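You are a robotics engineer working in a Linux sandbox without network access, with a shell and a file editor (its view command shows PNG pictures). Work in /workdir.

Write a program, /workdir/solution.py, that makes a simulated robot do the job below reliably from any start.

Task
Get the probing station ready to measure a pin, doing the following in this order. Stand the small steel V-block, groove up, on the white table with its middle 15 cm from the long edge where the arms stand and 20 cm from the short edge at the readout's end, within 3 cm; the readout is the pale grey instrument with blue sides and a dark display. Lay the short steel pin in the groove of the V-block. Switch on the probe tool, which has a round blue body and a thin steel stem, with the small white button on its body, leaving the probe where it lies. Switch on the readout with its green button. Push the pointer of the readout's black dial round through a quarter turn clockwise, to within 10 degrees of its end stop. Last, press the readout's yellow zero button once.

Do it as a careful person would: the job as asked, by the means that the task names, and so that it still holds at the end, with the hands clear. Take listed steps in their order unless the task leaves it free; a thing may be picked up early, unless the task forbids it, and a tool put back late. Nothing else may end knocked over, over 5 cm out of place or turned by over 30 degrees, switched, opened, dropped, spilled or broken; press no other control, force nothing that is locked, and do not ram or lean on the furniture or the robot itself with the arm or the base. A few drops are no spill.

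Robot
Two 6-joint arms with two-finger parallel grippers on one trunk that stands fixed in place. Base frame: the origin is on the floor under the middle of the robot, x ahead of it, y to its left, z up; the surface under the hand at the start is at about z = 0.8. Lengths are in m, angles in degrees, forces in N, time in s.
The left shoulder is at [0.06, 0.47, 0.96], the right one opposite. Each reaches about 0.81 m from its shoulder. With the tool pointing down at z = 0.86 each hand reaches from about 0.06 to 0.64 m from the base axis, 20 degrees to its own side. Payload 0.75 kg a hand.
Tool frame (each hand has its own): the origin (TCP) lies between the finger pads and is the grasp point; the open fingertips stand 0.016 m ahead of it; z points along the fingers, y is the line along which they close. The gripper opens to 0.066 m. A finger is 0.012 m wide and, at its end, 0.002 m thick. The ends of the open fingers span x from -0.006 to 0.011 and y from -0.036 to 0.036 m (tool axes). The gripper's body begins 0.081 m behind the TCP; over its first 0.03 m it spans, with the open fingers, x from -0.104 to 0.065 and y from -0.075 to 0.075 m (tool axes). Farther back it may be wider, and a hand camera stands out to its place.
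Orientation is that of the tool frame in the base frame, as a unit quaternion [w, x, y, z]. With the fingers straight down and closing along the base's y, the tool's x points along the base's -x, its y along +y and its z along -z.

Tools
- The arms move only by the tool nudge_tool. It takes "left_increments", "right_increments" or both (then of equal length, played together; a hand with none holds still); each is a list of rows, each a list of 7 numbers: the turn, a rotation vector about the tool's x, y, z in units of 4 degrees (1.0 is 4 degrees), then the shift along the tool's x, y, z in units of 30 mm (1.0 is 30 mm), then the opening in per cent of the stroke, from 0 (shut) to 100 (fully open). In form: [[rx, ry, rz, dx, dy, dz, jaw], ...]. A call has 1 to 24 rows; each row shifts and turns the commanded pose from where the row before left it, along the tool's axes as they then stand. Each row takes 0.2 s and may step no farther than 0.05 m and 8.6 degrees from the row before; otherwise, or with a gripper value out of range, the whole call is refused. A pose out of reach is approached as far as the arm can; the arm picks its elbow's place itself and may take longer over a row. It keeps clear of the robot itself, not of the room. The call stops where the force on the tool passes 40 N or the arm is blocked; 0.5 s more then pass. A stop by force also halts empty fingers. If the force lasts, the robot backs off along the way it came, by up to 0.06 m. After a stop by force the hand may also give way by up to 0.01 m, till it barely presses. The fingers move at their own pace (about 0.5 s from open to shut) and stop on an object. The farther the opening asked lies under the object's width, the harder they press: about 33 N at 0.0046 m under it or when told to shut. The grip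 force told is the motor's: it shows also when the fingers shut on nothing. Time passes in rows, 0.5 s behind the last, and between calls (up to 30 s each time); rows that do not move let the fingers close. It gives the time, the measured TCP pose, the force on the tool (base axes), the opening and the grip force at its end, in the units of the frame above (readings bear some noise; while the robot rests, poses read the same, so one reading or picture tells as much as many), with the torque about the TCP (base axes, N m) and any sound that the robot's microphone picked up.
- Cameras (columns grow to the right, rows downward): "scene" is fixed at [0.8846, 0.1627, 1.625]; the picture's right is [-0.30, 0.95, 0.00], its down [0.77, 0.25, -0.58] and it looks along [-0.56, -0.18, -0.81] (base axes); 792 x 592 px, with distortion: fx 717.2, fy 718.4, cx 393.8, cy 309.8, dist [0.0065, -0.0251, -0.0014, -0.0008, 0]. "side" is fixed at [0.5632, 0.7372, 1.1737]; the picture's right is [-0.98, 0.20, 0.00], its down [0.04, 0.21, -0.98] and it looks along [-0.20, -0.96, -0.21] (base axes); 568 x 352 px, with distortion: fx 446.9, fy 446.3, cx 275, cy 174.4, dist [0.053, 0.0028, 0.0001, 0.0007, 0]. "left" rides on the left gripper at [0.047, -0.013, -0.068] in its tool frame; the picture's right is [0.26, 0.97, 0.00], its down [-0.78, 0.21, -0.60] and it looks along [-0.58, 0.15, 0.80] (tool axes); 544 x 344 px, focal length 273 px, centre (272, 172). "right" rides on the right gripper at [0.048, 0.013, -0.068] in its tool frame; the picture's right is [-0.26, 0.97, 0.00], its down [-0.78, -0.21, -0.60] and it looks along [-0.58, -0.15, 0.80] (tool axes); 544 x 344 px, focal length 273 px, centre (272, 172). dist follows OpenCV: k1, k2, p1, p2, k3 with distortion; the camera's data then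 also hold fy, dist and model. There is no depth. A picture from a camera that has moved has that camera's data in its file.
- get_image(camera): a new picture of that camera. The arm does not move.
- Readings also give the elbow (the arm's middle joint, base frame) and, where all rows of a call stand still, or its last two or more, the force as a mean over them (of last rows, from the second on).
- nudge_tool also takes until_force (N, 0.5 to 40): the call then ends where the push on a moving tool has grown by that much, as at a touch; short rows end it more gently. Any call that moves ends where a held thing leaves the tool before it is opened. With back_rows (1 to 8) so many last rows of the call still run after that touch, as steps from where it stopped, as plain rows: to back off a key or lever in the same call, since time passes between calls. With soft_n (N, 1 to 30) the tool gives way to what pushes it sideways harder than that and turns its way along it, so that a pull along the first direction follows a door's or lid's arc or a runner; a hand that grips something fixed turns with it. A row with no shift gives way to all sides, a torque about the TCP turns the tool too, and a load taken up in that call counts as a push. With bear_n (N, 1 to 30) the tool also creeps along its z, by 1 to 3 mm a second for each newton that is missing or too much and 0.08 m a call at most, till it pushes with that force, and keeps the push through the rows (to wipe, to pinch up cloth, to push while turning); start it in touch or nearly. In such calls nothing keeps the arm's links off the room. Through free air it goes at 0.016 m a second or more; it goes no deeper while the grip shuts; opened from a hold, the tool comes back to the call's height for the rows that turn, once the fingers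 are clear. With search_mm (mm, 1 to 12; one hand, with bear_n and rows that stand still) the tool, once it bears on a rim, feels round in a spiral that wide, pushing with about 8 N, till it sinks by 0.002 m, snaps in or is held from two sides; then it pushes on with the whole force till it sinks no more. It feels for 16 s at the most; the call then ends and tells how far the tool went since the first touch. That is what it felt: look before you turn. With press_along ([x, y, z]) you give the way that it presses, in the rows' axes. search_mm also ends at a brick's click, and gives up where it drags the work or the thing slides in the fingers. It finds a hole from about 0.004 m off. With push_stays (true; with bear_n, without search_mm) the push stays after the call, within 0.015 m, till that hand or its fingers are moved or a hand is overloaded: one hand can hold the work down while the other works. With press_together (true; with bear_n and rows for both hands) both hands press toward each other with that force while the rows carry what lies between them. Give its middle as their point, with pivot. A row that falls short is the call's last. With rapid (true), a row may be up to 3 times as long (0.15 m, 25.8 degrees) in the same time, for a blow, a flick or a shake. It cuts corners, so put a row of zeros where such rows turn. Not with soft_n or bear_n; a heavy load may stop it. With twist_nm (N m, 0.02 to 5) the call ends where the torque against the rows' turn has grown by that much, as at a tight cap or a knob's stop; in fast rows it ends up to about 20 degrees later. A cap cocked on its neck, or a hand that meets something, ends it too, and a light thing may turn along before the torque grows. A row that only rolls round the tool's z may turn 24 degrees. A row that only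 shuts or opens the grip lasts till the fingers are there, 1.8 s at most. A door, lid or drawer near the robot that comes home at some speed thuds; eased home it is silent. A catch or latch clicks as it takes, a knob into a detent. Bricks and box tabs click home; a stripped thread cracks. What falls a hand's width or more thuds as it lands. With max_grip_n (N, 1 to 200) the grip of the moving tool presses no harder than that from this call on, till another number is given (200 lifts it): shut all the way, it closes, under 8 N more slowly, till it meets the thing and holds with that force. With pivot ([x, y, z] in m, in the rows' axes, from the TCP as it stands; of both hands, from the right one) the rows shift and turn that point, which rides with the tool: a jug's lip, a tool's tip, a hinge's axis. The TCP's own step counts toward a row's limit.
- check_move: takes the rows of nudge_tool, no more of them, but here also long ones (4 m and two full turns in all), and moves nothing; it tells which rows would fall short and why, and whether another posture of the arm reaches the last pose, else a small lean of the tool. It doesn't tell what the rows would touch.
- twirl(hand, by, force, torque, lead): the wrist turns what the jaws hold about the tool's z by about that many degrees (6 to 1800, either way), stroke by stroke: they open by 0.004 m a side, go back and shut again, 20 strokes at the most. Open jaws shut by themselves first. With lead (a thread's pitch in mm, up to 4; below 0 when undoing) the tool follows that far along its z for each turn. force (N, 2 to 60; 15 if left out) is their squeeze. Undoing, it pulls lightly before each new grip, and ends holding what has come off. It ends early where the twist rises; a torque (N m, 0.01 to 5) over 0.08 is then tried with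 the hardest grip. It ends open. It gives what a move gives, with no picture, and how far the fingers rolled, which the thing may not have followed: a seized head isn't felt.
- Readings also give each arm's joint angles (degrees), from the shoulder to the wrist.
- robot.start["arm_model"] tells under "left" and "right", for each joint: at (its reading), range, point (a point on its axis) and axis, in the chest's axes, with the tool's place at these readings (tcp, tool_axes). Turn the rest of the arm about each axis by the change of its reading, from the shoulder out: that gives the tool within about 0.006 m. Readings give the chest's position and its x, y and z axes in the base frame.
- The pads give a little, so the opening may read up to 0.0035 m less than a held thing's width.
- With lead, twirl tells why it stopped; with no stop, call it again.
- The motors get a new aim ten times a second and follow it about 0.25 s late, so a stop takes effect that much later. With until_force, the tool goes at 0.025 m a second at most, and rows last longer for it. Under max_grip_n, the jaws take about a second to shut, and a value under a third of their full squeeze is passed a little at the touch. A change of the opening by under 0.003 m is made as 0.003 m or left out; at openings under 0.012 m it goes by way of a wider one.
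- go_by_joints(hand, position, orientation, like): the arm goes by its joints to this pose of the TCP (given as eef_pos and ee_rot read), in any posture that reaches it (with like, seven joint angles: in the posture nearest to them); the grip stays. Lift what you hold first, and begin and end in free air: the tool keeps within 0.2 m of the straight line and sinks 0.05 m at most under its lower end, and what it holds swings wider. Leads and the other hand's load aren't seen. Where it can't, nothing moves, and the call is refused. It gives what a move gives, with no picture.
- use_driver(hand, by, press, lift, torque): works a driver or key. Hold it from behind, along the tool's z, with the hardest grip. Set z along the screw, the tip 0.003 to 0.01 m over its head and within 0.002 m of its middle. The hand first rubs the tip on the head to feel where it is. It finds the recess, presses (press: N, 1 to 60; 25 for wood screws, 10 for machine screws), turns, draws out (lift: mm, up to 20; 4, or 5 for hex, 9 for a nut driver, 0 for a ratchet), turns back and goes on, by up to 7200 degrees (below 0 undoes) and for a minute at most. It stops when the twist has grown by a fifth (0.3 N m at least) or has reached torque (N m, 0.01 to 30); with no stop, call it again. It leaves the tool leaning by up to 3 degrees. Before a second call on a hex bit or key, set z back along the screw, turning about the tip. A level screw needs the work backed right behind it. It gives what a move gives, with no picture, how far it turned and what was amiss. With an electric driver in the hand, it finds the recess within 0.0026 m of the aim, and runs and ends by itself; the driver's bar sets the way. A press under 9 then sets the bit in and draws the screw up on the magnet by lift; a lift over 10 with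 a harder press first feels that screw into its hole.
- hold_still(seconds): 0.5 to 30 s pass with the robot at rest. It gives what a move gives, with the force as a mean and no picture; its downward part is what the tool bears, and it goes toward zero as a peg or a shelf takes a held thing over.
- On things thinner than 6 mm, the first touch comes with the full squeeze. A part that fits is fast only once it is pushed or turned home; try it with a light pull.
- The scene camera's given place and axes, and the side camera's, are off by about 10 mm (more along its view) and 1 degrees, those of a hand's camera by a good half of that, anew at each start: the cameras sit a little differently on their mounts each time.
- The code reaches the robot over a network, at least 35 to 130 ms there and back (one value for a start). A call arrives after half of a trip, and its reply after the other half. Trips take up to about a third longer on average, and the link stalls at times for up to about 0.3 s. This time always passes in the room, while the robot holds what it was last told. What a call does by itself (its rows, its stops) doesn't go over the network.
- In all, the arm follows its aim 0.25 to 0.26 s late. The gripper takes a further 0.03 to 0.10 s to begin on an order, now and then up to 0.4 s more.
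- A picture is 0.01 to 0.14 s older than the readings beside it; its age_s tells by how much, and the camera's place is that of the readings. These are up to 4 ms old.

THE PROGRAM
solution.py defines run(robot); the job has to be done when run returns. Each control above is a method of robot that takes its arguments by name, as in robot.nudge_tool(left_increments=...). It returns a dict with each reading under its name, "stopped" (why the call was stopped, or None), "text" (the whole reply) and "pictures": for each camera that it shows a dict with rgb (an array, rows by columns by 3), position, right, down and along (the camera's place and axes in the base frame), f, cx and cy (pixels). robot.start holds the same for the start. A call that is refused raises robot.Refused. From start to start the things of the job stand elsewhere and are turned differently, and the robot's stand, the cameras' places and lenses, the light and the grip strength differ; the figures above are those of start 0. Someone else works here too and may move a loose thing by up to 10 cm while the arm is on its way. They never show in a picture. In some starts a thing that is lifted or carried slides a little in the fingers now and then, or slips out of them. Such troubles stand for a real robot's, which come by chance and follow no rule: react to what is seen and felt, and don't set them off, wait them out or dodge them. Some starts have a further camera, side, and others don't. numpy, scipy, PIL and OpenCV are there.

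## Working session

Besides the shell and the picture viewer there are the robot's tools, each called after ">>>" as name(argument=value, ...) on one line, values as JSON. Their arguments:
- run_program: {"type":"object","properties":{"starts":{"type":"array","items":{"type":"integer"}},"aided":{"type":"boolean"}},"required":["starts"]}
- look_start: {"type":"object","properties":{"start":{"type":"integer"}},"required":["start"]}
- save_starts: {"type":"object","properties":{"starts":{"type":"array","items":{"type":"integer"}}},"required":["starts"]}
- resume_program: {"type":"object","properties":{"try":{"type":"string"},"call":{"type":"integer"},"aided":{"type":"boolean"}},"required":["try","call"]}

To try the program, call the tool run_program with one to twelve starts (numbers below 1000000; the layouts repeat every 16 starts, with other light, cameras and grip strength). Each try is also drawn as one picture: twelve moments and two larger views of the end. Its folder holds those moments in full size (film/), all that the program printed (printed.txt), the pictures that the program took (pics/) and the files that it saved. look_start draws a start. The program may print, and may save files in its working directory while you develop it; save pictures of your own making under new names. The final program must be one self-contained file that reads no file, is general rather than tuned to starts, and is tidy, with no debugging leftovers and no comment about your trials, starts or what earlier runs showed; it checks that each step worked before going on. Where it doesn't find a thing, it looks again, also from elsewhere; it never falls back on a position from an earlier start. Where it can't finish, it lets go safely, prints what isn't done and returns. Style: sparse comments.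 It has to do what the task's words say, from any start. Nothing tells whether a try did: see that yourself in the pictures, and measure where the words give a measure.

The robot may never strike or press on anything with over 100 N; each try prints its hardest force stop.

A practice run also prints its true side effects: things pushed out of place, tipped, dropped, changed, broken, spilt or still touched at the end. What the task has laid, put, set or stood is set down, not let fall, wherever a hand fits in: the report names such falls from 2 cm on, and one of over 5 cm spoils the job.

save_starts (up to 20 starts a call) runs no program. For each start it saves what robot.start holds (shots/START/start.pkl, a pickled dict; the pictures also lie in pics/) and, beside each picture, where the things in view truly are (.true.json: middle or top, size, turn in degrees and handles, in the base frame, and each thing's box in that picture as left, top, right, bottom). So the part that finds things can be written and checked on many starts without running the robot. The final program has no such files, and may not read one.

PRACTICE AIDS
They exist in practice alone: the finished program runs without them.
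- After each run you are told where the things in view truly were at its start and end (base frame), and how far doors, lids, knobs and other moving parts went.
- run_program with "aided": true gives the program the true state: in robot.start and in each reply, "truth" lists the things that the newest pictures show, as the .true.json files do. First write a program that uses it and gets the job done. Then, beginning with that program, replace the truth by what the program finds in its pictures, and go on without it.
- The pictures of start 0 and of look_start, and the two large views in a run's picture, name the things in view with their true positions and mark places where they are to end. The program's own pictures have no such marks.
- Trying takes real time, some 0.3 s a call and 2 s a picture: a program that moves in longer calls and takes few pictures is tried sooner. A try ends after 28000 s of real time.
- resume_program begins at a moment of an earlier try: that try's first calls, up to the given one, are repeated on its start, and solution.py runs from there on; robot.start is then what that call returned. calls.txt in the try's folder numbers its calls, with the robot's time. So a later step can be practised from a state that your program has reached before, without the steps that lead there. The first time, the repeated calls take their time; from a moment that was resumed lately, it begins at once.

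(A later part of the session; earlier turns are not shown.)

```bash
cd /workdir && cat dev/see.py
```

```text
TABLE = 0.8
BLOCK = np.array([0.050, 0.040, 0.032])
APEX = 0.0175
PIN_RADIUS, PIN_LENGTH = 0.004, 0.040


class Top:
    """A picture redrawn from above on the level z; columns run along `yaw`."""

    def __init__(self, view, z, centre, radius, step, yaw=0.0):
        self.half, self.step = int(radius / step), step
        self.origin, self.axes = np.r_[centre[:2], z], about_z(yaw)
        ticks = np.arange(2 * self.half + 1)
        self.points = self.point(*np.meshgrid(ticks, ticks))
        pixels = view.project(self.points)
        blur = np.clip(0.4 * step * view.scale(self.origin), 0.5, 2.0)
        rgb = sample(cv2.GaussianBlur(view.rgb, (0, 0), blur), pixels)
        self.clear = cv2.erode(sample(view.clear, pixels), np.ones((5, 5))) > 0.99
        self.log = np.log((rgb + 8) / (view.white + 8)).astype(np.float32)
        self.light = self.log.mean(2)

    def point(self, column, row):
        local = np.stack([column - self.half, row - self.half, 0 * row], -1)
        return self.origin + self.step * local @ self.axes.T

    def slope(self, blur):
        smooth = cv2.GaussianBlur(self.light, (0, 0), blur)
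        return [cv2.Sobel(smooth, -1, *d) / 8 * self.clear for d in ((1, 0), (0, 1))]

    def spot(self, image, inner, outer):
        """Means over a disc and over a ring round each pixel."""
        n = int(outer[1] / self.step) + 1
        r = np.hypot(*np.mgrid[-n:n + 1, -n:n + 1]) * self.step
        clear = self.clear.astype(np.float32)
        kernels = [k / k.sum() for k in (1.0 * (r <= inner), 1.0 * ((r >= outer[0]) & (r <= outer[1])))]
        return [cv2.filter2D(image * clear, -1, k) / np.maximum(cv2.filter2D(clear, -1, k), 0.3) for k in kernels]


def block_model():
    """Edge samples of the V-block, groove along x, with the normals of the faces that show them."""
    l, w, h = BLOCK[0] / 2, BLOCK[1] / 2, BLOCK[2]
    profile = np.array([(0, -w, 0), (0, -w, h), (0, 0.006 - w, h), (0, 0, APEX),
                        (0, w - 0.006, h), (0, w, h), (0, w, 0)])
    sides = np.roll(profile, -1, 0) - profile
    normals = np.cross([1, 0, 0], sides)
    edges, faces = [], []
    for i, corner in enumerate(profile):
        parts = [(segment(corner - [l, 0, 0], corner + [l, 0, 0], 12), normals[i - 1])]
        for end in np.array([[l, 0, 0], [-l, 0, 0]]):
            count = max(2, int(np.linalg.norm(sides[i]) / 0.004))
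            parts.append((segment(corner + end, corner + end + sides[i], count, 0.15), end))
        for samples, other in parts:
            edges.append(samples)
            faces += [(normals[i], other)] * len(samples)
    return np.concatenate(edges), np.array(faces)


BLOCK_EDGES, BLOCK_FACES = block_model()


def block_outline(eye):
    facing = ((eye - BLOCK_EDGES[:, :1]) * BLOCK_FACES).sum(-1) > 0
    x, y, z = np.abs(BLOCK_EDGES[:, 0]).T
    hollow = (x < BLOCK[0] / 2 - 1e-4) & (y < 1e-4)
    return BLOCK_EDGES[np.where(hollow, facing.all(1), facing.any(1))]


def pin_outline(eye):
    axis, end = UP * PIN_RADIUS, np.array([PIN_LENGTH / 2, 0, 0])
    side = np.cross([1, 0, 0], eye - axis)
    side *= PIN_RADIUS / np.linalg.norm(side)
    lines = [segment(axis + k * side - end, axis + k * side + end, 12, 0.05) for k in (-0.9, 0, 0.9)]
    ends = [segment(axis + k * end - side, axis + k * end + side, 4, 0.25) for k in (-1, 1)]
    return np.concatenate(lines + ends)


def steel_field(top):
    """Edge directions (angles doubled), what is not bare table, and what is not steel."""
    dx, dy = top.slope(0.7)
    ridge = cv2.Canny((1000 * dx).astype(np.int16), (1000 * dy).astype(np.int16), 8, 8, L2gradient=True) > 0
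    power = dx ** 2 + dy ** 2
    edges = np.dstack([dx ** 2 - dy ** 2, 2 * dx * dy]) * (ridge / (power + 0.022 ** 2))[..., None]
    edges = 2.5 * cv2.GaussianBlur(edges, (0, 0), 1.0)
    edges /= np.maximum(np.linalg.norm(edges, axis=2, keepdims=True), 1)
    busy = np.maximum(ridge * np.clip(np.sqrt(power) / 0.03 - 1, 0, 1), np.clip(-0.3 - 0.5 * top.light, 0, 0.2))
    foreign = np.maximum((np.ptp(top.log, axis=2) - 0.45) / 0.3, (-top.light - 1.2) / 0.4)
    field = np.dstack([edges, busy, np.clip(foreign, 0, 1)]).astype(np.float32)
    field[~top.clear] = 0, 0, 0.03, 0.2
    return field


def stencil(view, outline, place, top, size):
    """What steel_field should look like round a thing at (x, y, yaw, z)."""
    turn, origin = about_z(place[2]), np.array([place[0], place[1], place[3]])
    points = outline((view.p - origin) @ turn) @ turn.T + origin
    flat = view.p + (points - view.p) * (top.origin[2] - view.p[2]) / np.minimum(points[..., 2:] - view.p[2], -1e-3)
    pixels = (flat - origin)[..., :2] / top.step + size
    angle = 2 * np.arctan2(*(pixels[:, 1] - pixels[:, 0]).T[::-1])
    at = np.clip(pixels[:, 0].round().astype(np.int32), 0, 2 * size)
    result = np.zeros((2 * size + 1, 2 * size + 1, 4), np.float32)
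    np.add.at(result[..., :2], (at[:, 1], at[:, 0]), -np.stack([np.cos(angle), np.sin(angle)], 1) / len(at))
    outside = cv2.fillConvexPoly(np.ones(result.shape[:2], np.uint8), cv2.convexHull(at), 0)
    gap = cv2.distanceTransform(outside, cv2.DIST_L2, 3) * top.step
    ring = (gap > 0.006) & (gap < 0.014)
    result[ring, 2] = -700 / max(ring.sum(), 1) / np.sqrt((gap == 0).sum()) / 7
    result[gap == 0, 3] = -1 / (gap == 0).sum()
    return result


def scan(view, outline, centre, radius, z=TABLE, yaws=np.radians(np.arange(0, 180, 7.5))):
    """Places (score, x, y, yaw) near the centre where the outline fits the picture, best first."""
    middle = z + outline(UP)[..., 2].mean()
    step, size = 0.0012, 50
    cell = int(np.clip(0.1 * (view.p[2] - z), 0.01, max(radius, 0.01)) / step)
    count = int(np.ceil(radius / (2 * cell * step) - 0.5))
    top = Top(view, middle, centre, ((2 * count + 1) * cell + size + 2) * step, step)
    field, found = steel_field(top), []
    for row in top.half + 2 * cell * np.arange(-count, count + 1):
        for column in top.half + 2 * cell * np.arange(-count, count + 1):
            patch = field[row - cell - size:row + cell + size + 1, column - cell - size:column + cell + size + 1]
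            core = np.s_[row - cell - 8:row + cell + 9, column - cell - 8:column + cell + 9]
            if (top.clear[core] & (top.light[core] > -0.7) & (np.abs(field[core][..., :2]).max(2) > 0.3)).sum() < 20:
                continue
            x, y, _ = top.point(column, row)
            scores = np.array([cv2.matchTemplate(patch, stencil(view, outline, (x, y, yaw, z), top, size),
                                                 cv2.TM_CCORR) for yaw in yaws])
            k, i, j = np.unravel_index(scores.argmax(), scores.shape)
            found.append((scores.max(), *top.point(column + j - cell, row + i - cell)[:2], yaws[k]))
    kept = []
    for item in sorted(found, reverse=True):
        if all(np.hypot(item[1] - other[1], item[2] - other[2]) > 0.025 for other in kept):
            kept.append(item)
    return np.array(kept).reshape(-1, 4)


# The readout's frame: origin under the dial's middle, x toward its back, y toward the green button.
PANEL = 0.915
GREEN, YELLOW = np.array([-0.005, 0.113, 0.005]), np.array([-0.005, 0.065, 0.005])
CASE = np.array([[-0.064, -0.087, TABLE - PANEL], [0.120, 0.171, 0.005]])
PROBE_BUTTON = 0.867
STEM = np.array([[-0.175, -0.01, -0.045], [-0.02, 0.01, -0.025]])


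def find_panel(view, centre, radius):
    """Score, x, y and yaw of the readout, from its row of green, yellow and black controls."""
    top = Top(view, PANEL + 0.005, centre, radius, 0.002)
    red, green, blue = np.moveaxis(top.log, 2, 0)
    pale = np.clip(top.spot(top.light, 0, (0.026, 0.032))[1] / 0.4 + 2.5, 0, 1) * top.clear
    marks = []
    for image, inner, outer, unit in ((-top.light, 0.013, (0.028, 0.036), 1.0),
                                      (green - red, 0.008, (0.013, 0.018), 0.3),
                                      ((red + green) / 2 - blue, 0.008, (0.013, 0.018), 0.4)):
        inside, around = top.spot(image, inner, outer)
        marks.append((pale * np.tanh(np.maximum(inside - around, 0) / unit)).astype(np.float32))
    rows, columns = np.nonzero(marks[0] > 0.4)
    if not len(rows):
        return np.zeros(4)
    yaws = np.radians(np.arange(-180, 180, 1.5))
    score = marks[0][rows, columns][:, None]
    for mark, offset in zip(marks[1:], (GREEN, YELLOW)):
        shifts = np.array([about_z(yaw) @ offset for yaw in yaws])[:, :2] / top.step
        score = score * sample(mark, np.stack([columns, rows], 1)[:, None] + shifts)
    k, turn = np.unravel_index(score.argmax(), score.shape)
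    return np.r_[np.cbrt(score.max()), top.point(columns[k], rows[k])[:2], yaws[turn]]


def find_probe(view, centre, radius):
    """Score and place of a pale button set in a blue band."""
    top = Top(view, PROBE_BUTTON, centre, radius, 0.001 if radius > 0.1 else 0.0005)
    red, green, blue = np.moveaxis(top.log, 2, 0)
    tint = np.clip(np.minimum(blue - red, 2 * (green - red)) / 0.8, 0, 1) * (blue > -1.6)
    inside, around = top.spot(tint.astype(np.float32), 0.005, (0.007, 0.010))
    bright = np.clip(top.spot(top.light, 0.005, (0.007, 0.010))[0] / 0.5 + 2.5, 0, 1)
    score = (around - inside) * bright * top.clear
    row, column = np.unravel_index(score.argmax(), score.shape)
    return score.max(), top.point(column, row)


def find_corner(view, centre, radius, yaw, slack):
    """The table's corner at the readout's end: (point, yaw of the inward normal, whether seen).

    Where the short edge is out of sight, the point is where the long edge leaves the picture.
    """
    step = radius / 200
    best = (0,)
    for turn in yaw + np.radians(np.arange(-slack, slack + 0.1, 0.5)):
        top = Top(view, TABLE, centre, radius, step, turn)
        table = np.clip(top.light / 0.25 + 2.2, 0, 1) * (np.ptp(top.log, axis=2) < 0.25)
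        dx, dy = [np.clip(d / 0.06, -1, 1) for d in top.slope(1.0)]
        support = dx * np.roll(table, -5, 1)
        if support.sum(0).max() > best[0]:
            best = (support.sum(0).max(), turn, top, support, -dy * np.roll(table, 5, 0))
    if best[0] < 15:
        return None
    _, turn, top, support, ends = best
    column = int(support.sum(0).argmax())
    along = support[:, column] - 0.5 * top.clear[:, column]
    last = int(np.argmax(np.cumsum(along) * top.clear[:, column]))
    window = slice(max(last - 12, 0), last + 13)
    across = ends[window, column + 3:column + 60].sum(1)
    if across.max() < 6:
        return top.point(column, last), turn, False
    return top.point(column, window.start + int(across.argmax())), turn, True


def place_of(view, points, x, z):
    """Points of a thing at x = (x, y, yaw, dz, rx, ry); rx and ry take up the hand's unread lean."""
    placed = points @ about_z(x[2]).T + [x[0], x[1], z + x[3]]
    return (placed - view.pivot) @ rot([x[4], x[5], 0]).T + view.pivot


def fit_thing(view, outline, x, z, ranges=(0.004, 0.003, 0.002, 0.001, 0), contrast=None):
    origin = np.array([x[0], x[1], z])
    edges = outline((view.p - origin) @ about_z(x[2]))
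    return fit_edges(view, lambda x: place_of(view, edges, x, z), x, [0.02, 0.02, 0.2, 0.004, 0.05, 0.05],
                     np.maximum(view.scale(origin) * np.array(ranges), 2), np.r_[x[:4], 0, 0], contrast)


def shift_thing(view, outline, x, z, steps, heights, contrast=None):
    edges = place_of(view, outline((view.p - [x[0], x[1], z]) @ about_z(x[2])), x, z)
    shift = best_shift(view, edges, np.array(list(product(steps, steps, heights - x[3]))), contrast)
    return x + np.insert(np.r_[shift, 0, 0], 2, 0)


def fit_block(view, guess, pull=0.0):
    """The best of many fits begun round the guess, and its share; `pull` favours the near ones."""
    fits = []
    for along, across, turn, height in product(np.linspace(-0.018, 0.018, 7), np.linspace(-0.012, 0.012, 5),
                                               (-0.07, 0, 0.07), (-0.008, 0, 0.006)):
        shift = about_z(guess[2]) @ [along, across, turn]
        fits.append(fit_thing(view, block_outline, np.r_[guess[:3] + shift, height, 0, 0], TABLE))
    return max(fits, key=lambda fit: fit[1] - pull * np.linalg.norm(fit[0][:2] - guess[:2]))


def measure_block(view, centre, radius):
    """The block's place in a close picture, or None."""
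    guesses = [found[1:] for found in scan(view, block_outline, centre, radius)[:2] if found[0] > 0.1]
    best, share = None, 0.0
    for guess in guesses + [centre]:
        x, met = fit_block(view, guess)
        if met > share and abs(x[3]) < 0.02:
            best, share = x, met
        if share > 0.75:
            break
    measure_block.last = best, share
    return best if share > 0.55 else None


def remeasure_block(view, block):
    """The block's place, if it is still near the given one; half of it may be hidden."""
    x, share = remeasure_block.last = fit_block(view, block, 8.0)
    return x if share > 0.5 else None


def measure_pin(view, centre, radius):
    found = scan(view, pin_outline, centre, radius)
    measure_pin.last = found
    if not len(found) or found[0, 0] < 0.25:
        return None
    fine = scan(view, pin_outline, found[0, 1:3], 0, yaws=found[0, 3] + np.radians(np.arange(-8, 9, 2)))
    return np.r_[np.r_[fine, found][0, 1:], 0, 0, 0]


def pin_in_groove(view, block):
    """The faces of an empty groove are evenly lit; the pin shows streaks on both sides of its axis."""
    axis = np.array([0, 0, APEX + PIN_RADIUS * np.sqrt(2)])
    eye = (view.p - [block[0], block[1], TABLE]) @ about_z(block[2]) - axis
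    side = np.cross([1, 0, 0], eye) / np.linalg.norm(eye[1:])
    along, across = np.mgrid[-0.014:0.014:28j, -0.006:0.006:25j][..., None]
    pixels = view.project(place_of(view, axis + along * [1, 0, 0] + across * side, block, TABLE))
    light = np.log(sample(view.rgb.mean(2), pixels) + 20).reshape(4, 7, -1).mean(1)
    streaks = np.abs(light[:, 4:] + light[:, :-4] - 2 * light[:, 2:-2])
    pin_in_groove.last = min(streaks[:, :5].mean(), streaks[:, -5:].mean())
    return pin_in_groove.last > 0.055


def probe_lit(view, button, yaw):
    """Whether the small framed display beside the probe's button shows figures."""
    frame = np.zeros((83, 37), np.float32)
    frame[5:-5, 5:-5], frame[9:-9, 9:-9] = -1, 0.4
    best = (-1, None)
    for turn in yaw + np.radians(np.arange(-40, 41, 2.5)):
        top = Top(view, PROBE_BUTTON, button - 0.0135 * heading(turn), 0.0155, 0.0003, turn)
        light = cv2.GaussianBlur(top.light[:, top.half - 25:top.half + 26], (0, 0), 1.0)
        _, score, _, (column, row) = cv2.minMaxLoc(cv2.matchTemplate(light, frame, cv2.TM_CCOEFF_NORMED))
        if score > best[0]:
            best = (score, light[row + 14:row + 69, column + 14:column + 23])
    inside = best[1]
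    probe_lit.last = np.abs(inside[4:] + inside[:-4] - 2 * inside[2:-2]).mean()
    return probe_lit.last > 0.022


def display_lit(view, panel):
    """Whether the readout's front shows bright green letters."""
    front = np.mgrid[-0.06:-0.06:1j, -0.04:0.12:160j, -0.08:-0.015:65j].reshape(3, -1).T
    red, green, _ = (sample(view.rgb, view.project(place_of(view, front, panel, PANEL))) / view.white).T
    display_lit.last = np.mean((green > 0.6) & (green > 1.3 * red))
    return display_lit.last > 0.02


def panel_outline(eye):
    parts = []
    for centre, radius, count in ((GREEN, 0.0096, 24), (YELLOW, 0.0097, 24), (0.0055 * UP, 0.0168, 32)):
        rim = circle(centre, radius, count)
        rim[((rim[:, 0] - centre) * (eye - rim[:, 0]))[:, :2].sum(1) > 0, :, 2] = 0
        parts.append(rim)
    cheeks = [segment([-0.05, -0.068, 0], [0.1, -0.068, 0], 20), segment([0.1, 0.152, 0], [-0.05, 0.152, 0], 20)]
    return np.concatenate(parts + cheeks)


def measure_panel(view, guess):
    contrast = np.repeat([(1, 0, 0), (0, 0, 1), (0.3, 0.3, 0.3), (-1, 0, 0)], [24, 24, 32, 40], 0)
    x = shift_thing(view, panel_outline, guess, PANEL, np.linspace(-0.024, 0.024, 25), np.linspace(-0.016, 0.016, 9),
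                    contrast)
    for ranges in ((0.012, 0.010, 0.008, 0.006), (0.006, 0.004, 0.003), (0.002, 0.001, 0)):
        x, share = fit_thing(view, panel_outline, x, PANEL, ranges, contrast)
    measure_panel.last = x, share
    return x if share > 0.5 else None


def dial_angle(view, panel):
    """How far the dial's bar stands clockwise from the readout's x, by its edges and white line."""
    view = view.levelled(np.r_[panel[4:], 0])
    best = (0, None)
    for angle in np.radians(np.arange(-10, 101, 1.0)):
        top = Top(view, PANEL + panel[3] + 0.022, panel, 0.022, 0.0004, panel[2] - angle)
        profile = top.light[:, top.half + 23:top.half + 38].mean(1)
        line = profile - np.maximum(np.roll(profile, 6), np.roll(profile, -6))
        sides = np.abs(top.slope(1.0)[1][:, top.half - 38:top.half + 38].mean(1))
        sides = cv2.dilate(sides[:, None], np.ones((5, 1)))[:, 0]
        score = np.maximum(line, 0) * (0.02 + np.roll(sides, 11) + np.roll(sides, -11))
        best = max(best, (score[top.half - 6:top.half + 7].max(), angle), key=lambda item: item[0])
    dial_angle.last = best
    return best[1] if best[0] > 0.005 else None
```

```bash
cd /workdir && cat dev/hand.py && sed -n 1,330p dev/job.py
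```

```text
NOSE = np.array([0.010, 0, TIP])
HEEL = np.array([0.0, 0, TIP])
FINGER = np.array([(0.0174, 0.0166, -0.02), (0.010, 0.0015, TIP), NOSE, HEEL, (-0.0123, 0.0032, -0.02)])
BODY = np.array([(x, y, z) for x, half, z in ((0.062, 0.03, -0.068), (0.065, 0.075, -0.081), (0, 0.075, -0.081),
                                              (-0.115, 0.03, -0.096)) for y in np.linspace(-half, half, 5)])


class Hand(Arm):
    """An arm with its camera."""

    def __init__(self, robot, side):
        super().__init__(robot, side)
        view = View(robot.start["pictures"][side])
        self.told = self.mount = (view.p - self.p) @ self.R, self.R.T @ view.R
        self.mount_share = 0.4
        self.calibrate(view)

    def calibrate(self, view):
        """Finds the camera's true mount from the outline of the open fingers."""
        view = copy.copy(view)
        view.p, view.R = self.told
        a, b, c, d, e = FINGER + [0, self.opening / 2, 0]
        edges = np.concatenate([segment(a, b, 14, 0.06), segment(c, d, 8, 0.2), segment(d, e, 14, 0.06)])
        edges = np.concatenate([edges, edges[:, ::-1] * [1, -1, 1]])
        ticks, contrast = np.arange(-0.016, 0.0161, 0.001), np.ones((len(edges), 3)) / 3
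        shifts = np.array(list(product(ticks, ticks, ticks[::2]))) @ view.R.T
        x, share = fit_edges(view, lambda x: (edges - view.p - x[:3]) @ rot(x[3:]) + view.p,
                             np.r_[-best_shift(view, edges, shifts, contrast), 0, 0, 0],
                             [0.005] * 3 + [0.01] * 3, [6, 3, 2], np.zeros(6), contrast)
        if share > self.mount_share:
            self.mount, self.mount_share = (view.p + x[:3], rot(x[3:]) @ view.R), share

    def look(self):
        view = View(self.robot.get_image(camera=self.side)["pictures"][self.side])
        if self.opening > 0.06 and self.mount_share < 0.95:
            self.calibrate(view)
        R = view.R @ self.told[1].T
        p = view.p - R @ self.told[0]
        view.p, view.R, view.pivot = p + R @ self.mount[0], R @ self.mount[1], p + R @ (NOSE + HEEL) / 2
        finger = np.r_[FINGER, 2.1 * FINGER[[0, 4]] - 1.1 * FINGER[[1, 3]]] + [0, self.opening / 2, 0]
        for side in (1, -1):
            view.hide(p + (finger * [1, side, 1]) @ R.T, 4)
        return view

    def within_reach(self, p, R, most=0.55):
        """The position, drawn in toward the shoulder as far as the arm needs."""
        out = p - WRIST * R[:, 2] - self.kin.shoulder
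        room = np.sqrt(max(most ** 2 - out[2] ** 2, 0.01))
        return p - np.r_[out[:2], 0] * max(0, 1 - room / np.linalg.norm(out[:2]))

    def bearing(self, point):
        out = point[:2] - self.kin.shoulder[:2]
        return np.arctan2(out[1], out[0])

    def vantage(self, point, R, distance):
        """Where the camera has the point in the upper half of its picture, clear of the fingers."""
        return point - R @ (self.mount[0] + distance * self.mount[1] @ [0, -0.33, 0.94])


HEADINGS = np.radians(np.arange(0, 360, 10))
TILTS = np.radians(np.arange(8, 57, 4))
CRUISE = 1.0
TAIL = np.array([-0.0174, -0.0046, 0.019])

# Ways to hold a thing: its turn against the hand's heading, extra cost, width; the tool point over its middle;
# the fingers' opening on the way in; the height of the fingertips over the table.
Handling = namedtuple("Handling", "grips point opening height middle")
BLOCK_HANDLING = Handling([(0, 0, BLOCK[1]), (9, 0.7, BLOCK[0]), (18, 0, BLOCK[1]), (27, 0.7, BLOCK[0])],
                          np.array([0.003, 0, 0.004]), OPEN, 0.006, 0.016)
BLOCK_DRAGGING = Handling([((turn + skew) % 36, extra + 5 + 2 * abs(skew), width)
                           for (turn, extra, width), skew in product(BLOCK_HANDLING.grips, (-1, 0, 1))],
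                          np.array([-0.008, 0, 0.02]), OPEN, 0.012, 0.016)
PIN_HANDLING = Handling([(0, 0, 2 * PIN_RADIUS), (18, 0, 2 * PIN_RADIUS)], np.array([0.007, 0, 0.013]), 0.028, 0.0, 0.004)
Move = namedtuple("Move", "hand way tilt turn width heading target")


def stance(point, R, tool_point, height):
    """The TCP that has the tool point over the point, and the lowest fingertip corner at the height."""
    p = np.r_[point[:2], 0] - R @ tool_point
    p[..., 2] = height - np.minimum((R @ NOSE)[..., 2], (R @ HEEL)[..., 2])
    return p


def gap(a, b):
    """The distance between two places, seen from above."""
    return np.hypot(a[0] - b[0], a[1] - b[1])


def strain(hand, p, R):
    """A cost that grows as the arm nears full stretch."""
    wrist = p - WRIST * R[..., 2]
    out = np.linalg.norm(wrist - hand.kin.shoulder, axis=-1)
    beyond = (out > 0.595) | (out < 0.2) | (hand.kin.pitch(wrist) > hand.kin.limits[1, 1] - 0.035)
    return (np.maximum(out - 0.53, 0) / 0.02) ** 2 + 1000.0 * beyond


class Job:
    def __init__(self, robot):
        self.robot = robot
        self.hands = [Hand(robot, "left"), Hand(robot, "right")]
        self.busy = list(self.hands)
        self.shift = np.zeros(3)
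        self.panel = self.block = self.pin = self.probe = None
        self.surveyor = self.goal = self.stand = None
        self.released = False
        self.misses, self.fumbles = [], []

    # Moving about

    def rise(self, hand):
        if hand.p[2] < CRUISE - 0.02:
            hand.line(hand.within_reach(hand.p + 0.04 * UP, hand.R, 0.585), speed=0.08)
            hand.line(hand.within_reach(np.r_[hand.p[:2], max(CRUISE, hand.p[2])], hand.R), speed=0.15)

    def park(self, but=None):
        for hand in [h for h in self.busy if h is not but]:
            self.rise(hand)
            hand.travel(hand.kin.shoulder + [0.22, 0, 0.18], attitude(0))
            self.busy.remove(hand)

    def bring(self, hand, p, R, opening=OPEN):
        """Takes the empty hand to a pose, from above unless it is near already."""
        self.park(but=hand)
        if hand not in self.busy:
            self.busy.append(hand)
        if np.linalg.norm(hand.p - p) > 0.12 or np.linalg.norm(rotvec(hand.R.T @ R)) > 0.5:
            self.rise(hand)
            hand.travel(hand.within_reach(np.r_[p[:2], max(p[2], CRUISE)], R), R)
        hand.grip(opening)
        hand.line(hand.within_reach(p, R, 0.575), R, 0.12)

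    def look_at(self, hand, R, point, distance, opening=OPEN):
        self.bring(hand, hand.vantage(point, R, distance), R, opening)
        return hand.look()

    # Finding things

    def overview(self, picture=None):
        view = View(picture or self.robot.get_image(camera="scene")["pictures"]["scene"])
        view.p = view.p + self.shift
        return view

    def views(self):
        """Wide pictures, one after another: the fixed camera's with the arms aside, then the hands'."""
        self.park()
        yield self.overview()
        for out in (0.32, 0.48):
            for hand in self.hands:
                for share in (1.0, 0.4):
                    yaw = share * hand.bearing(np.array([0.45, 0]))
                    self.bring(hand, hand.kin.shoulder + out * heading(yaw) + 0.12 * UP, attitude(yaw, 0.25))
                    yield hand.look()

    def search(self, name, find, first=None):
        for view in chain([first] if first else [], self.views()):
            found = find(view)
            if found is not None:
                return found
        raise Failed(f"the {name} was not found within reach")

    def hide_readout(self, view):
        corners = np.array(list(product(*CASE.T)))
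        view.hide(corners @ about_z(self.panel[2]).T + [*self.panel[:2], PANEL], 3)
        return view

    def hide_steel(self, view):
        """Leaves out what could be taken for the pin: the block and the probe's stem."""
        corners = np.array(list(product((-0.5, 0.5), (-0.5, 0.5), (0, 1)))) * BLOCK
        view.hide(corners @ about_z(self.block[2]).T + [*self.block[:2], TABLE], 1)
        if self.probe is not None:
            view.hide(np.array(list(product(*STEM.T))) @ about_z(self.panel[2]).T + self.probe, 1)
        return view

    def spot_panel(self, view):
        score, *place = find_panel(view, (0.5, 0), 0.55)
        return np.r_[place, 0, 0, 0] if score > 0.55 else None

    def spot_probe(self, view):
        score, point = find_probe(view, (0.5, 0), 0.45)
        return point if score > 0.25 else None

    def spot_corner(self, view):
        return find_corner(self.hide_readout(view), self.panel[:2] - 0.25 * heading(self.panel[2])[:2], 0.5,
                           self.panel[2], 6)

    def spot(self, view, outline, way):
        for score, *place in scan(self.hide_readout(view), outline, (0.5, 0), 0.4):
            doubt = 0.15 * sum(gap(miss, place) < 0.015 for miss in self.misses)
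            if score > 0.3 + doubt and self.options(place, self.goal, way)[0].min() < 1000:
                return np.r_[place, 0, 0, 0]
        return None

    def spot_block(self, view):
        return self.spot(view, block_outline, BLOCK_DRAGGING)

    def spot_pin(self, view):
        return self.spot(self.hide_steel(view), pin_outline, PIN_HANDLING)

    def survey(self):
        """Finds the readout and the table's corner, and from them the block's place."""
        picture = self.robot.start["pictures"]["scene"]
        self.panel = self.search("readout", self.spot_panel, self.overview(picture))
        rough, yaw, whole = self.search("table's edge", self.spot_corner, self.overview(picture))
        corner = rough
        hand = self.surveyor = min(self.hands, key=lambda h: gap(h.kin.shoulder, corner))
        for attempt in range(6):
            R = attitude(hand.bearing(corner) + np.clip(wrap(yaw - np.pi / 4 - hand.bearing(corner)), -1.2, 1.2))
            self.bring(hand, corner + (0.09 + 0.02 * attempt) * UP, R)
            found = find_corner(hand.look(), corner, 0.16, yaw, 8)
            if found is None:
                continue
            miss, corner = np.linalg.norm(found[0] - corner), found[0]
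            if found[2] and miss < 0.05:
                break
        else:
            raise Failed("the table's corner was not found")
        if whole and np.linalg.norm(corner - rough) < 0.07:
            self.shift = corner - rough
            self.panel[:2] += self.shift[:2]
        self.goal = corner + about_z(yaw) @ [0.15, -0.20, 0]
        self.map_clutter(self.overview(picture))
        self.block = self.search("V-block", self.spot_block, self.overview(picture))
        self.probe = self.spot_probe(self.overview(picture))
        self.pin = self.spot_pin(self.overview(picture))
        self.unmap(self.block, 0.05)
        if self.pin is not None:
            self.unmap(self.pin, 0.03)

    # Planning

    def map_clutter(self, view):
        light = cv2.GaussianBlur(np.log(view.rgb.mean(2) + 8), (0, 0), 1.0)
        edges = np.hypot(cv2.Sobel(light, -1, 1, 0), cv2.Sobel(light, -1, 0, 1)) / 8 > 0.04
        taken = edges | (light < np.log(view.white.mean()) - 0.6) | (self.hide_readout(view).clear == 0)
        taken = cv2.morphologyEx(taken.astype(np.float32), cv2.MORPH_CLOSE, np.ones((15, 15)))
        self.clutter_view, self.clutter_map = view, cv2.dilate(taken, np.ones((7, 7)))

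    def unmap(self, thing, size):
        outline = np.r_[tuple(circle([*thing[:2], TABLE + z], size, 12)[:, 0] for z in (0, 0.7 * size))]
        cv2.fillConvexPoly(self.clutter_map, cv2.convexHull(self.clutter_view.project(outline).astype(np.int32)), 0)

    def cluttered(self, points):
        """Whether something may stand there: the table is hidden both behind a point and under it."""
        under = points * [1, 1, 0] + TABLE * UP
        taken = [sample(self.clutter_map, self.clutter_view.project(at)) for at in (points, under)]
        return (taken[0] * taken[1] > 0.5) & (points[..., 2] < PANEL + 0.03)

    def effort(self, hand, point, headings, way, height):
        """The cost of standing over the point, for each heading and tilt."""
        R = np.array([[attitude(yaw, tilt) for tilt in TILTS] for yaw in headings])
        p = stance(point, R, way.point, height)
        fingers = FINGER[:2] + [0, way.opening / 2 + 0.005, 0]
        parts = p[..., None, :] + np.r_[BODY, fingers, fingers * [1, -1, 1]] @ R.swapaxes(-1, -2)
        low = np.maximum(TABLE + 0.03 - parts[..., :len(BODY), 2].min(-1), 0)
        twist = np.abs(wrap(np.array(headings) - hand.bearing(point)))[:, None]
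        return (strain(hand, p, R) + 1.5 * TILTS ** 2 + (low / 0.01) ** 2 + 0.2 * twist ** 2 + 1000.0 * (twist > 2.0)
                + 2.0 * self.cluttered(parts - 0.012 * UP).sum(-1))

    def options(self, thing, target, way, rise=0.0, headings=HEADINGS):
        """The cheapest move for each direction that the thing's axis may have at the target."""
        count = len(headings) // 2
        costs, moves = np.full(count, np.inf), [None] * count
        for hand in self.hands:
            place = self.effort(hand, target, headings, way, TABLE + way.height + rise)
            for turn, extra, width in way.grips:
                yaw = thing[2] + HEADINGS[turn]
                pick = self.effort(hand, thing, [yaw], way, TABLE + way.height)
                pick += 3 * sum(move.hand is hand and move.way is way and abs(wrap(was - yaw)) < 0.3
                                for move, was in self.fumbles)
                for k, row in enumerate(pick + place + extra):
                    axis = (k - turn) % count
                    if row.min() < costs[axis]:
                        costs[axis] = row.min()
                        moves[axis] = Move(hand, way, TILTS[row.argmin()], HEADINGS[turn], width, headings[k], target)
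        return costs, moves

    def easy_pose(self, hands, point):
        """The hand and attitude that get to the point with the least stretch and lean."""
        poses = [(hand, attitude(hand.bearing(point), tilt)) for hand in hands for tilt in TILTS[2:]]
        return min(poses, key=lambda pose: strain(pose[0], point - pose[1] @ NOSE, pose[1]) + pose[1][2, 2])

    def plan_block(self):
        """One move toward the goal that leaves the groove handy for the pin; in two moves if need be."""
        after = 0 if self.pin is None else self.options(self.pin, self.goal, PIN_HANDLING, APEX)[0]
        costs, moves = self.options(self.block, self.goal, BLOCK_HANDLING)
        best, move = (costs + after).min(), moves[(costs + after).argmin()]
        if best > 10:
            for way, share in product((BLOCK_HANDLING, BLOCK_DRAGGING), (0.4, 0.7, 1.0)):
                halt = np.r_[(1 - share) * self.block[:2] + share * self.goal[:2], TABLE]
                for cost, first, axis in list(zip(*self.options(self.block, halt, way), HEADINGS))[::2]:
                    if cost + 4 < best:
                        cost += 4 + (self.options(np.r_[halt[:2], axis], self.goal, BLOCK_HANDLING)[0] + after).min()
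                        best, move = (cost, first) if cost < best else (best, move)
        self.cost = best
        if best > 1000:
            raise Failed("the V-block is out of reach")
        return move

    def plan_pin(self, pin):
        costs, moves = self.options(pin, self.block, PIN_HANDLING, APEX, self.block[2] + np.array([0, np.pi]))
        self.cost = costs[0]
        return moves[0] if costs[0] < 1000 else None

    # Carrying

    def holding(self, hand, width):
        return width - 0.0045 < hand.opening < width + 0.004

    def hover(self, hand, thing, R, way, distance):
        """Looks at a thing on the table from that far off."""
        point = np.r_[thing[:2], TABLE + way.middle]
        p = hand.vantage(point, R, distance)
        self.bring(hand, p + max(point[2] + 0.04 - p[2], 0) * UP, R)
        return self.hide_readout(hand.look())

    def inspect(self, move, thing, measure):
        """Closes in on a thing, looking twice; gives its place and whether the hand is ready to take it."""
        yaw = thing[2]
        for distance, radius, slack in ((0.18, 0.06, 0.04), (0.12, 0.02, 0.015)):
            view = self.hover(move.hand, thing, attitude(yaw + move.turn, move.tilt), move.way, distance)
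            seen = measure(view, thing, radius)
            if seen is None:
                return measure(view, thing, 0.15), False
            turned = wrap(seen[2] - yaw, np.pi)
            if gap(seen, thing) > slack or abs(turned) > 0.3:
                return seen, False
            yaw += turned
            thing = np.r_[seen[:2], yaw, seen[3:]]
        return thing, True

    def carry(self, hand, p, R, width, within=0.01):
        """Moves a held thing; tells whether it is still held."""
        for _ in range(4):
            hand.line(p, R, 0.06)
            if not self.holding(hand, width) or np.linalg.norm(hand.p - p) < within:
                break
        return self.holding(hand, width)

    def back_off(self, hand, distance=0.05):
        hand.line(hand.within_reach(hand.p + distance * UP, hand.R, 0.585), speed=0.06)

    def under(self, move):
        """The place of a thing that was in the fingers."""
        p, R = move.hand.p, move.hand.R
        return np.r_[(p + R @ move.way.point)[:2], np.arctan2(-R[0, 1], R[1, 1]) - move.turn, 0, 0, 0]

    def move_block(self, move):
        """Carries the block; where the arm is too far out to lift it, slides it."""
        hand, way = move.hand, move.way
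        R, end = attitude(self.block[2] + move.turn, move.tilt), attitude(move.heading, move.tilt)
        p = stance(self.block, R, way.point, TABLE + self.block[3] + way.height)
        hand.reach(p + 0.032 * UP, R, 0.05, 0.003)
        hand.line(p, R, 0.04)
        if hand.p[2] < p[2] + 0.008:
            hand.reach(p, R, 0.04, 0.003)
            hand.grip(0)
        if self.holding(hand, move.width):
            route = np.linspace(np.r_[self.block[:2], TABLE], move.target, 12) + 0.012 * UP
            crowded = self.cluttered(route[:, None] + circle([0, 0, 0], 0.035, 12)[:, 0]).mean() > 0.03
            lift, level = 0.05 if crowded else 0.03, hand.p[2]
            p = np.r_[stance(move.target, end, way.point, 0)[:2], level]
            if way is BLOCK_HANDLING:
                hand.line(hand.p + lift * UP, R, 0.06)
            if hand.p[2] < level + 0.007:
                hand.relax()
                lift = 0.002
            if self.holding(hand, move.width) and self.carry(hand, p + lift * UP, end, move.width, 0.014):
                hand.lower(p + min(lift, 0.006) * UP, end, 0.035)
        else:
            self.fumbles.append((move, self.block[2] + move.turn))
        self.block = self.under(move)
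        hand.grip(OPEN)
        self.back_off(hand, 0.035)

    def view_block(self, hand, R, distance):
        """Measures the block from close by; gives the picture if the block was there."""
        view = self.hover(hand, self.block, R, BLOCK_HANDLING, distance)
        seen = measure_block(view, self.block, 0.04)
        self.block = self.search("V-block", self.spot_block) if seen is None else seen
        return None if seen is None else view

    def block_stands(self, slack):
        """Whether the block is in its place, and turned so that a hand can bring the pin."""
        return gap(self.block, self.goal) < slack and (self.pin is None or self.plan_pin(self.pin))

    def stand_block(self):
        """Each arm reads places a little differently, so the one that measured the table is the judge."""
```

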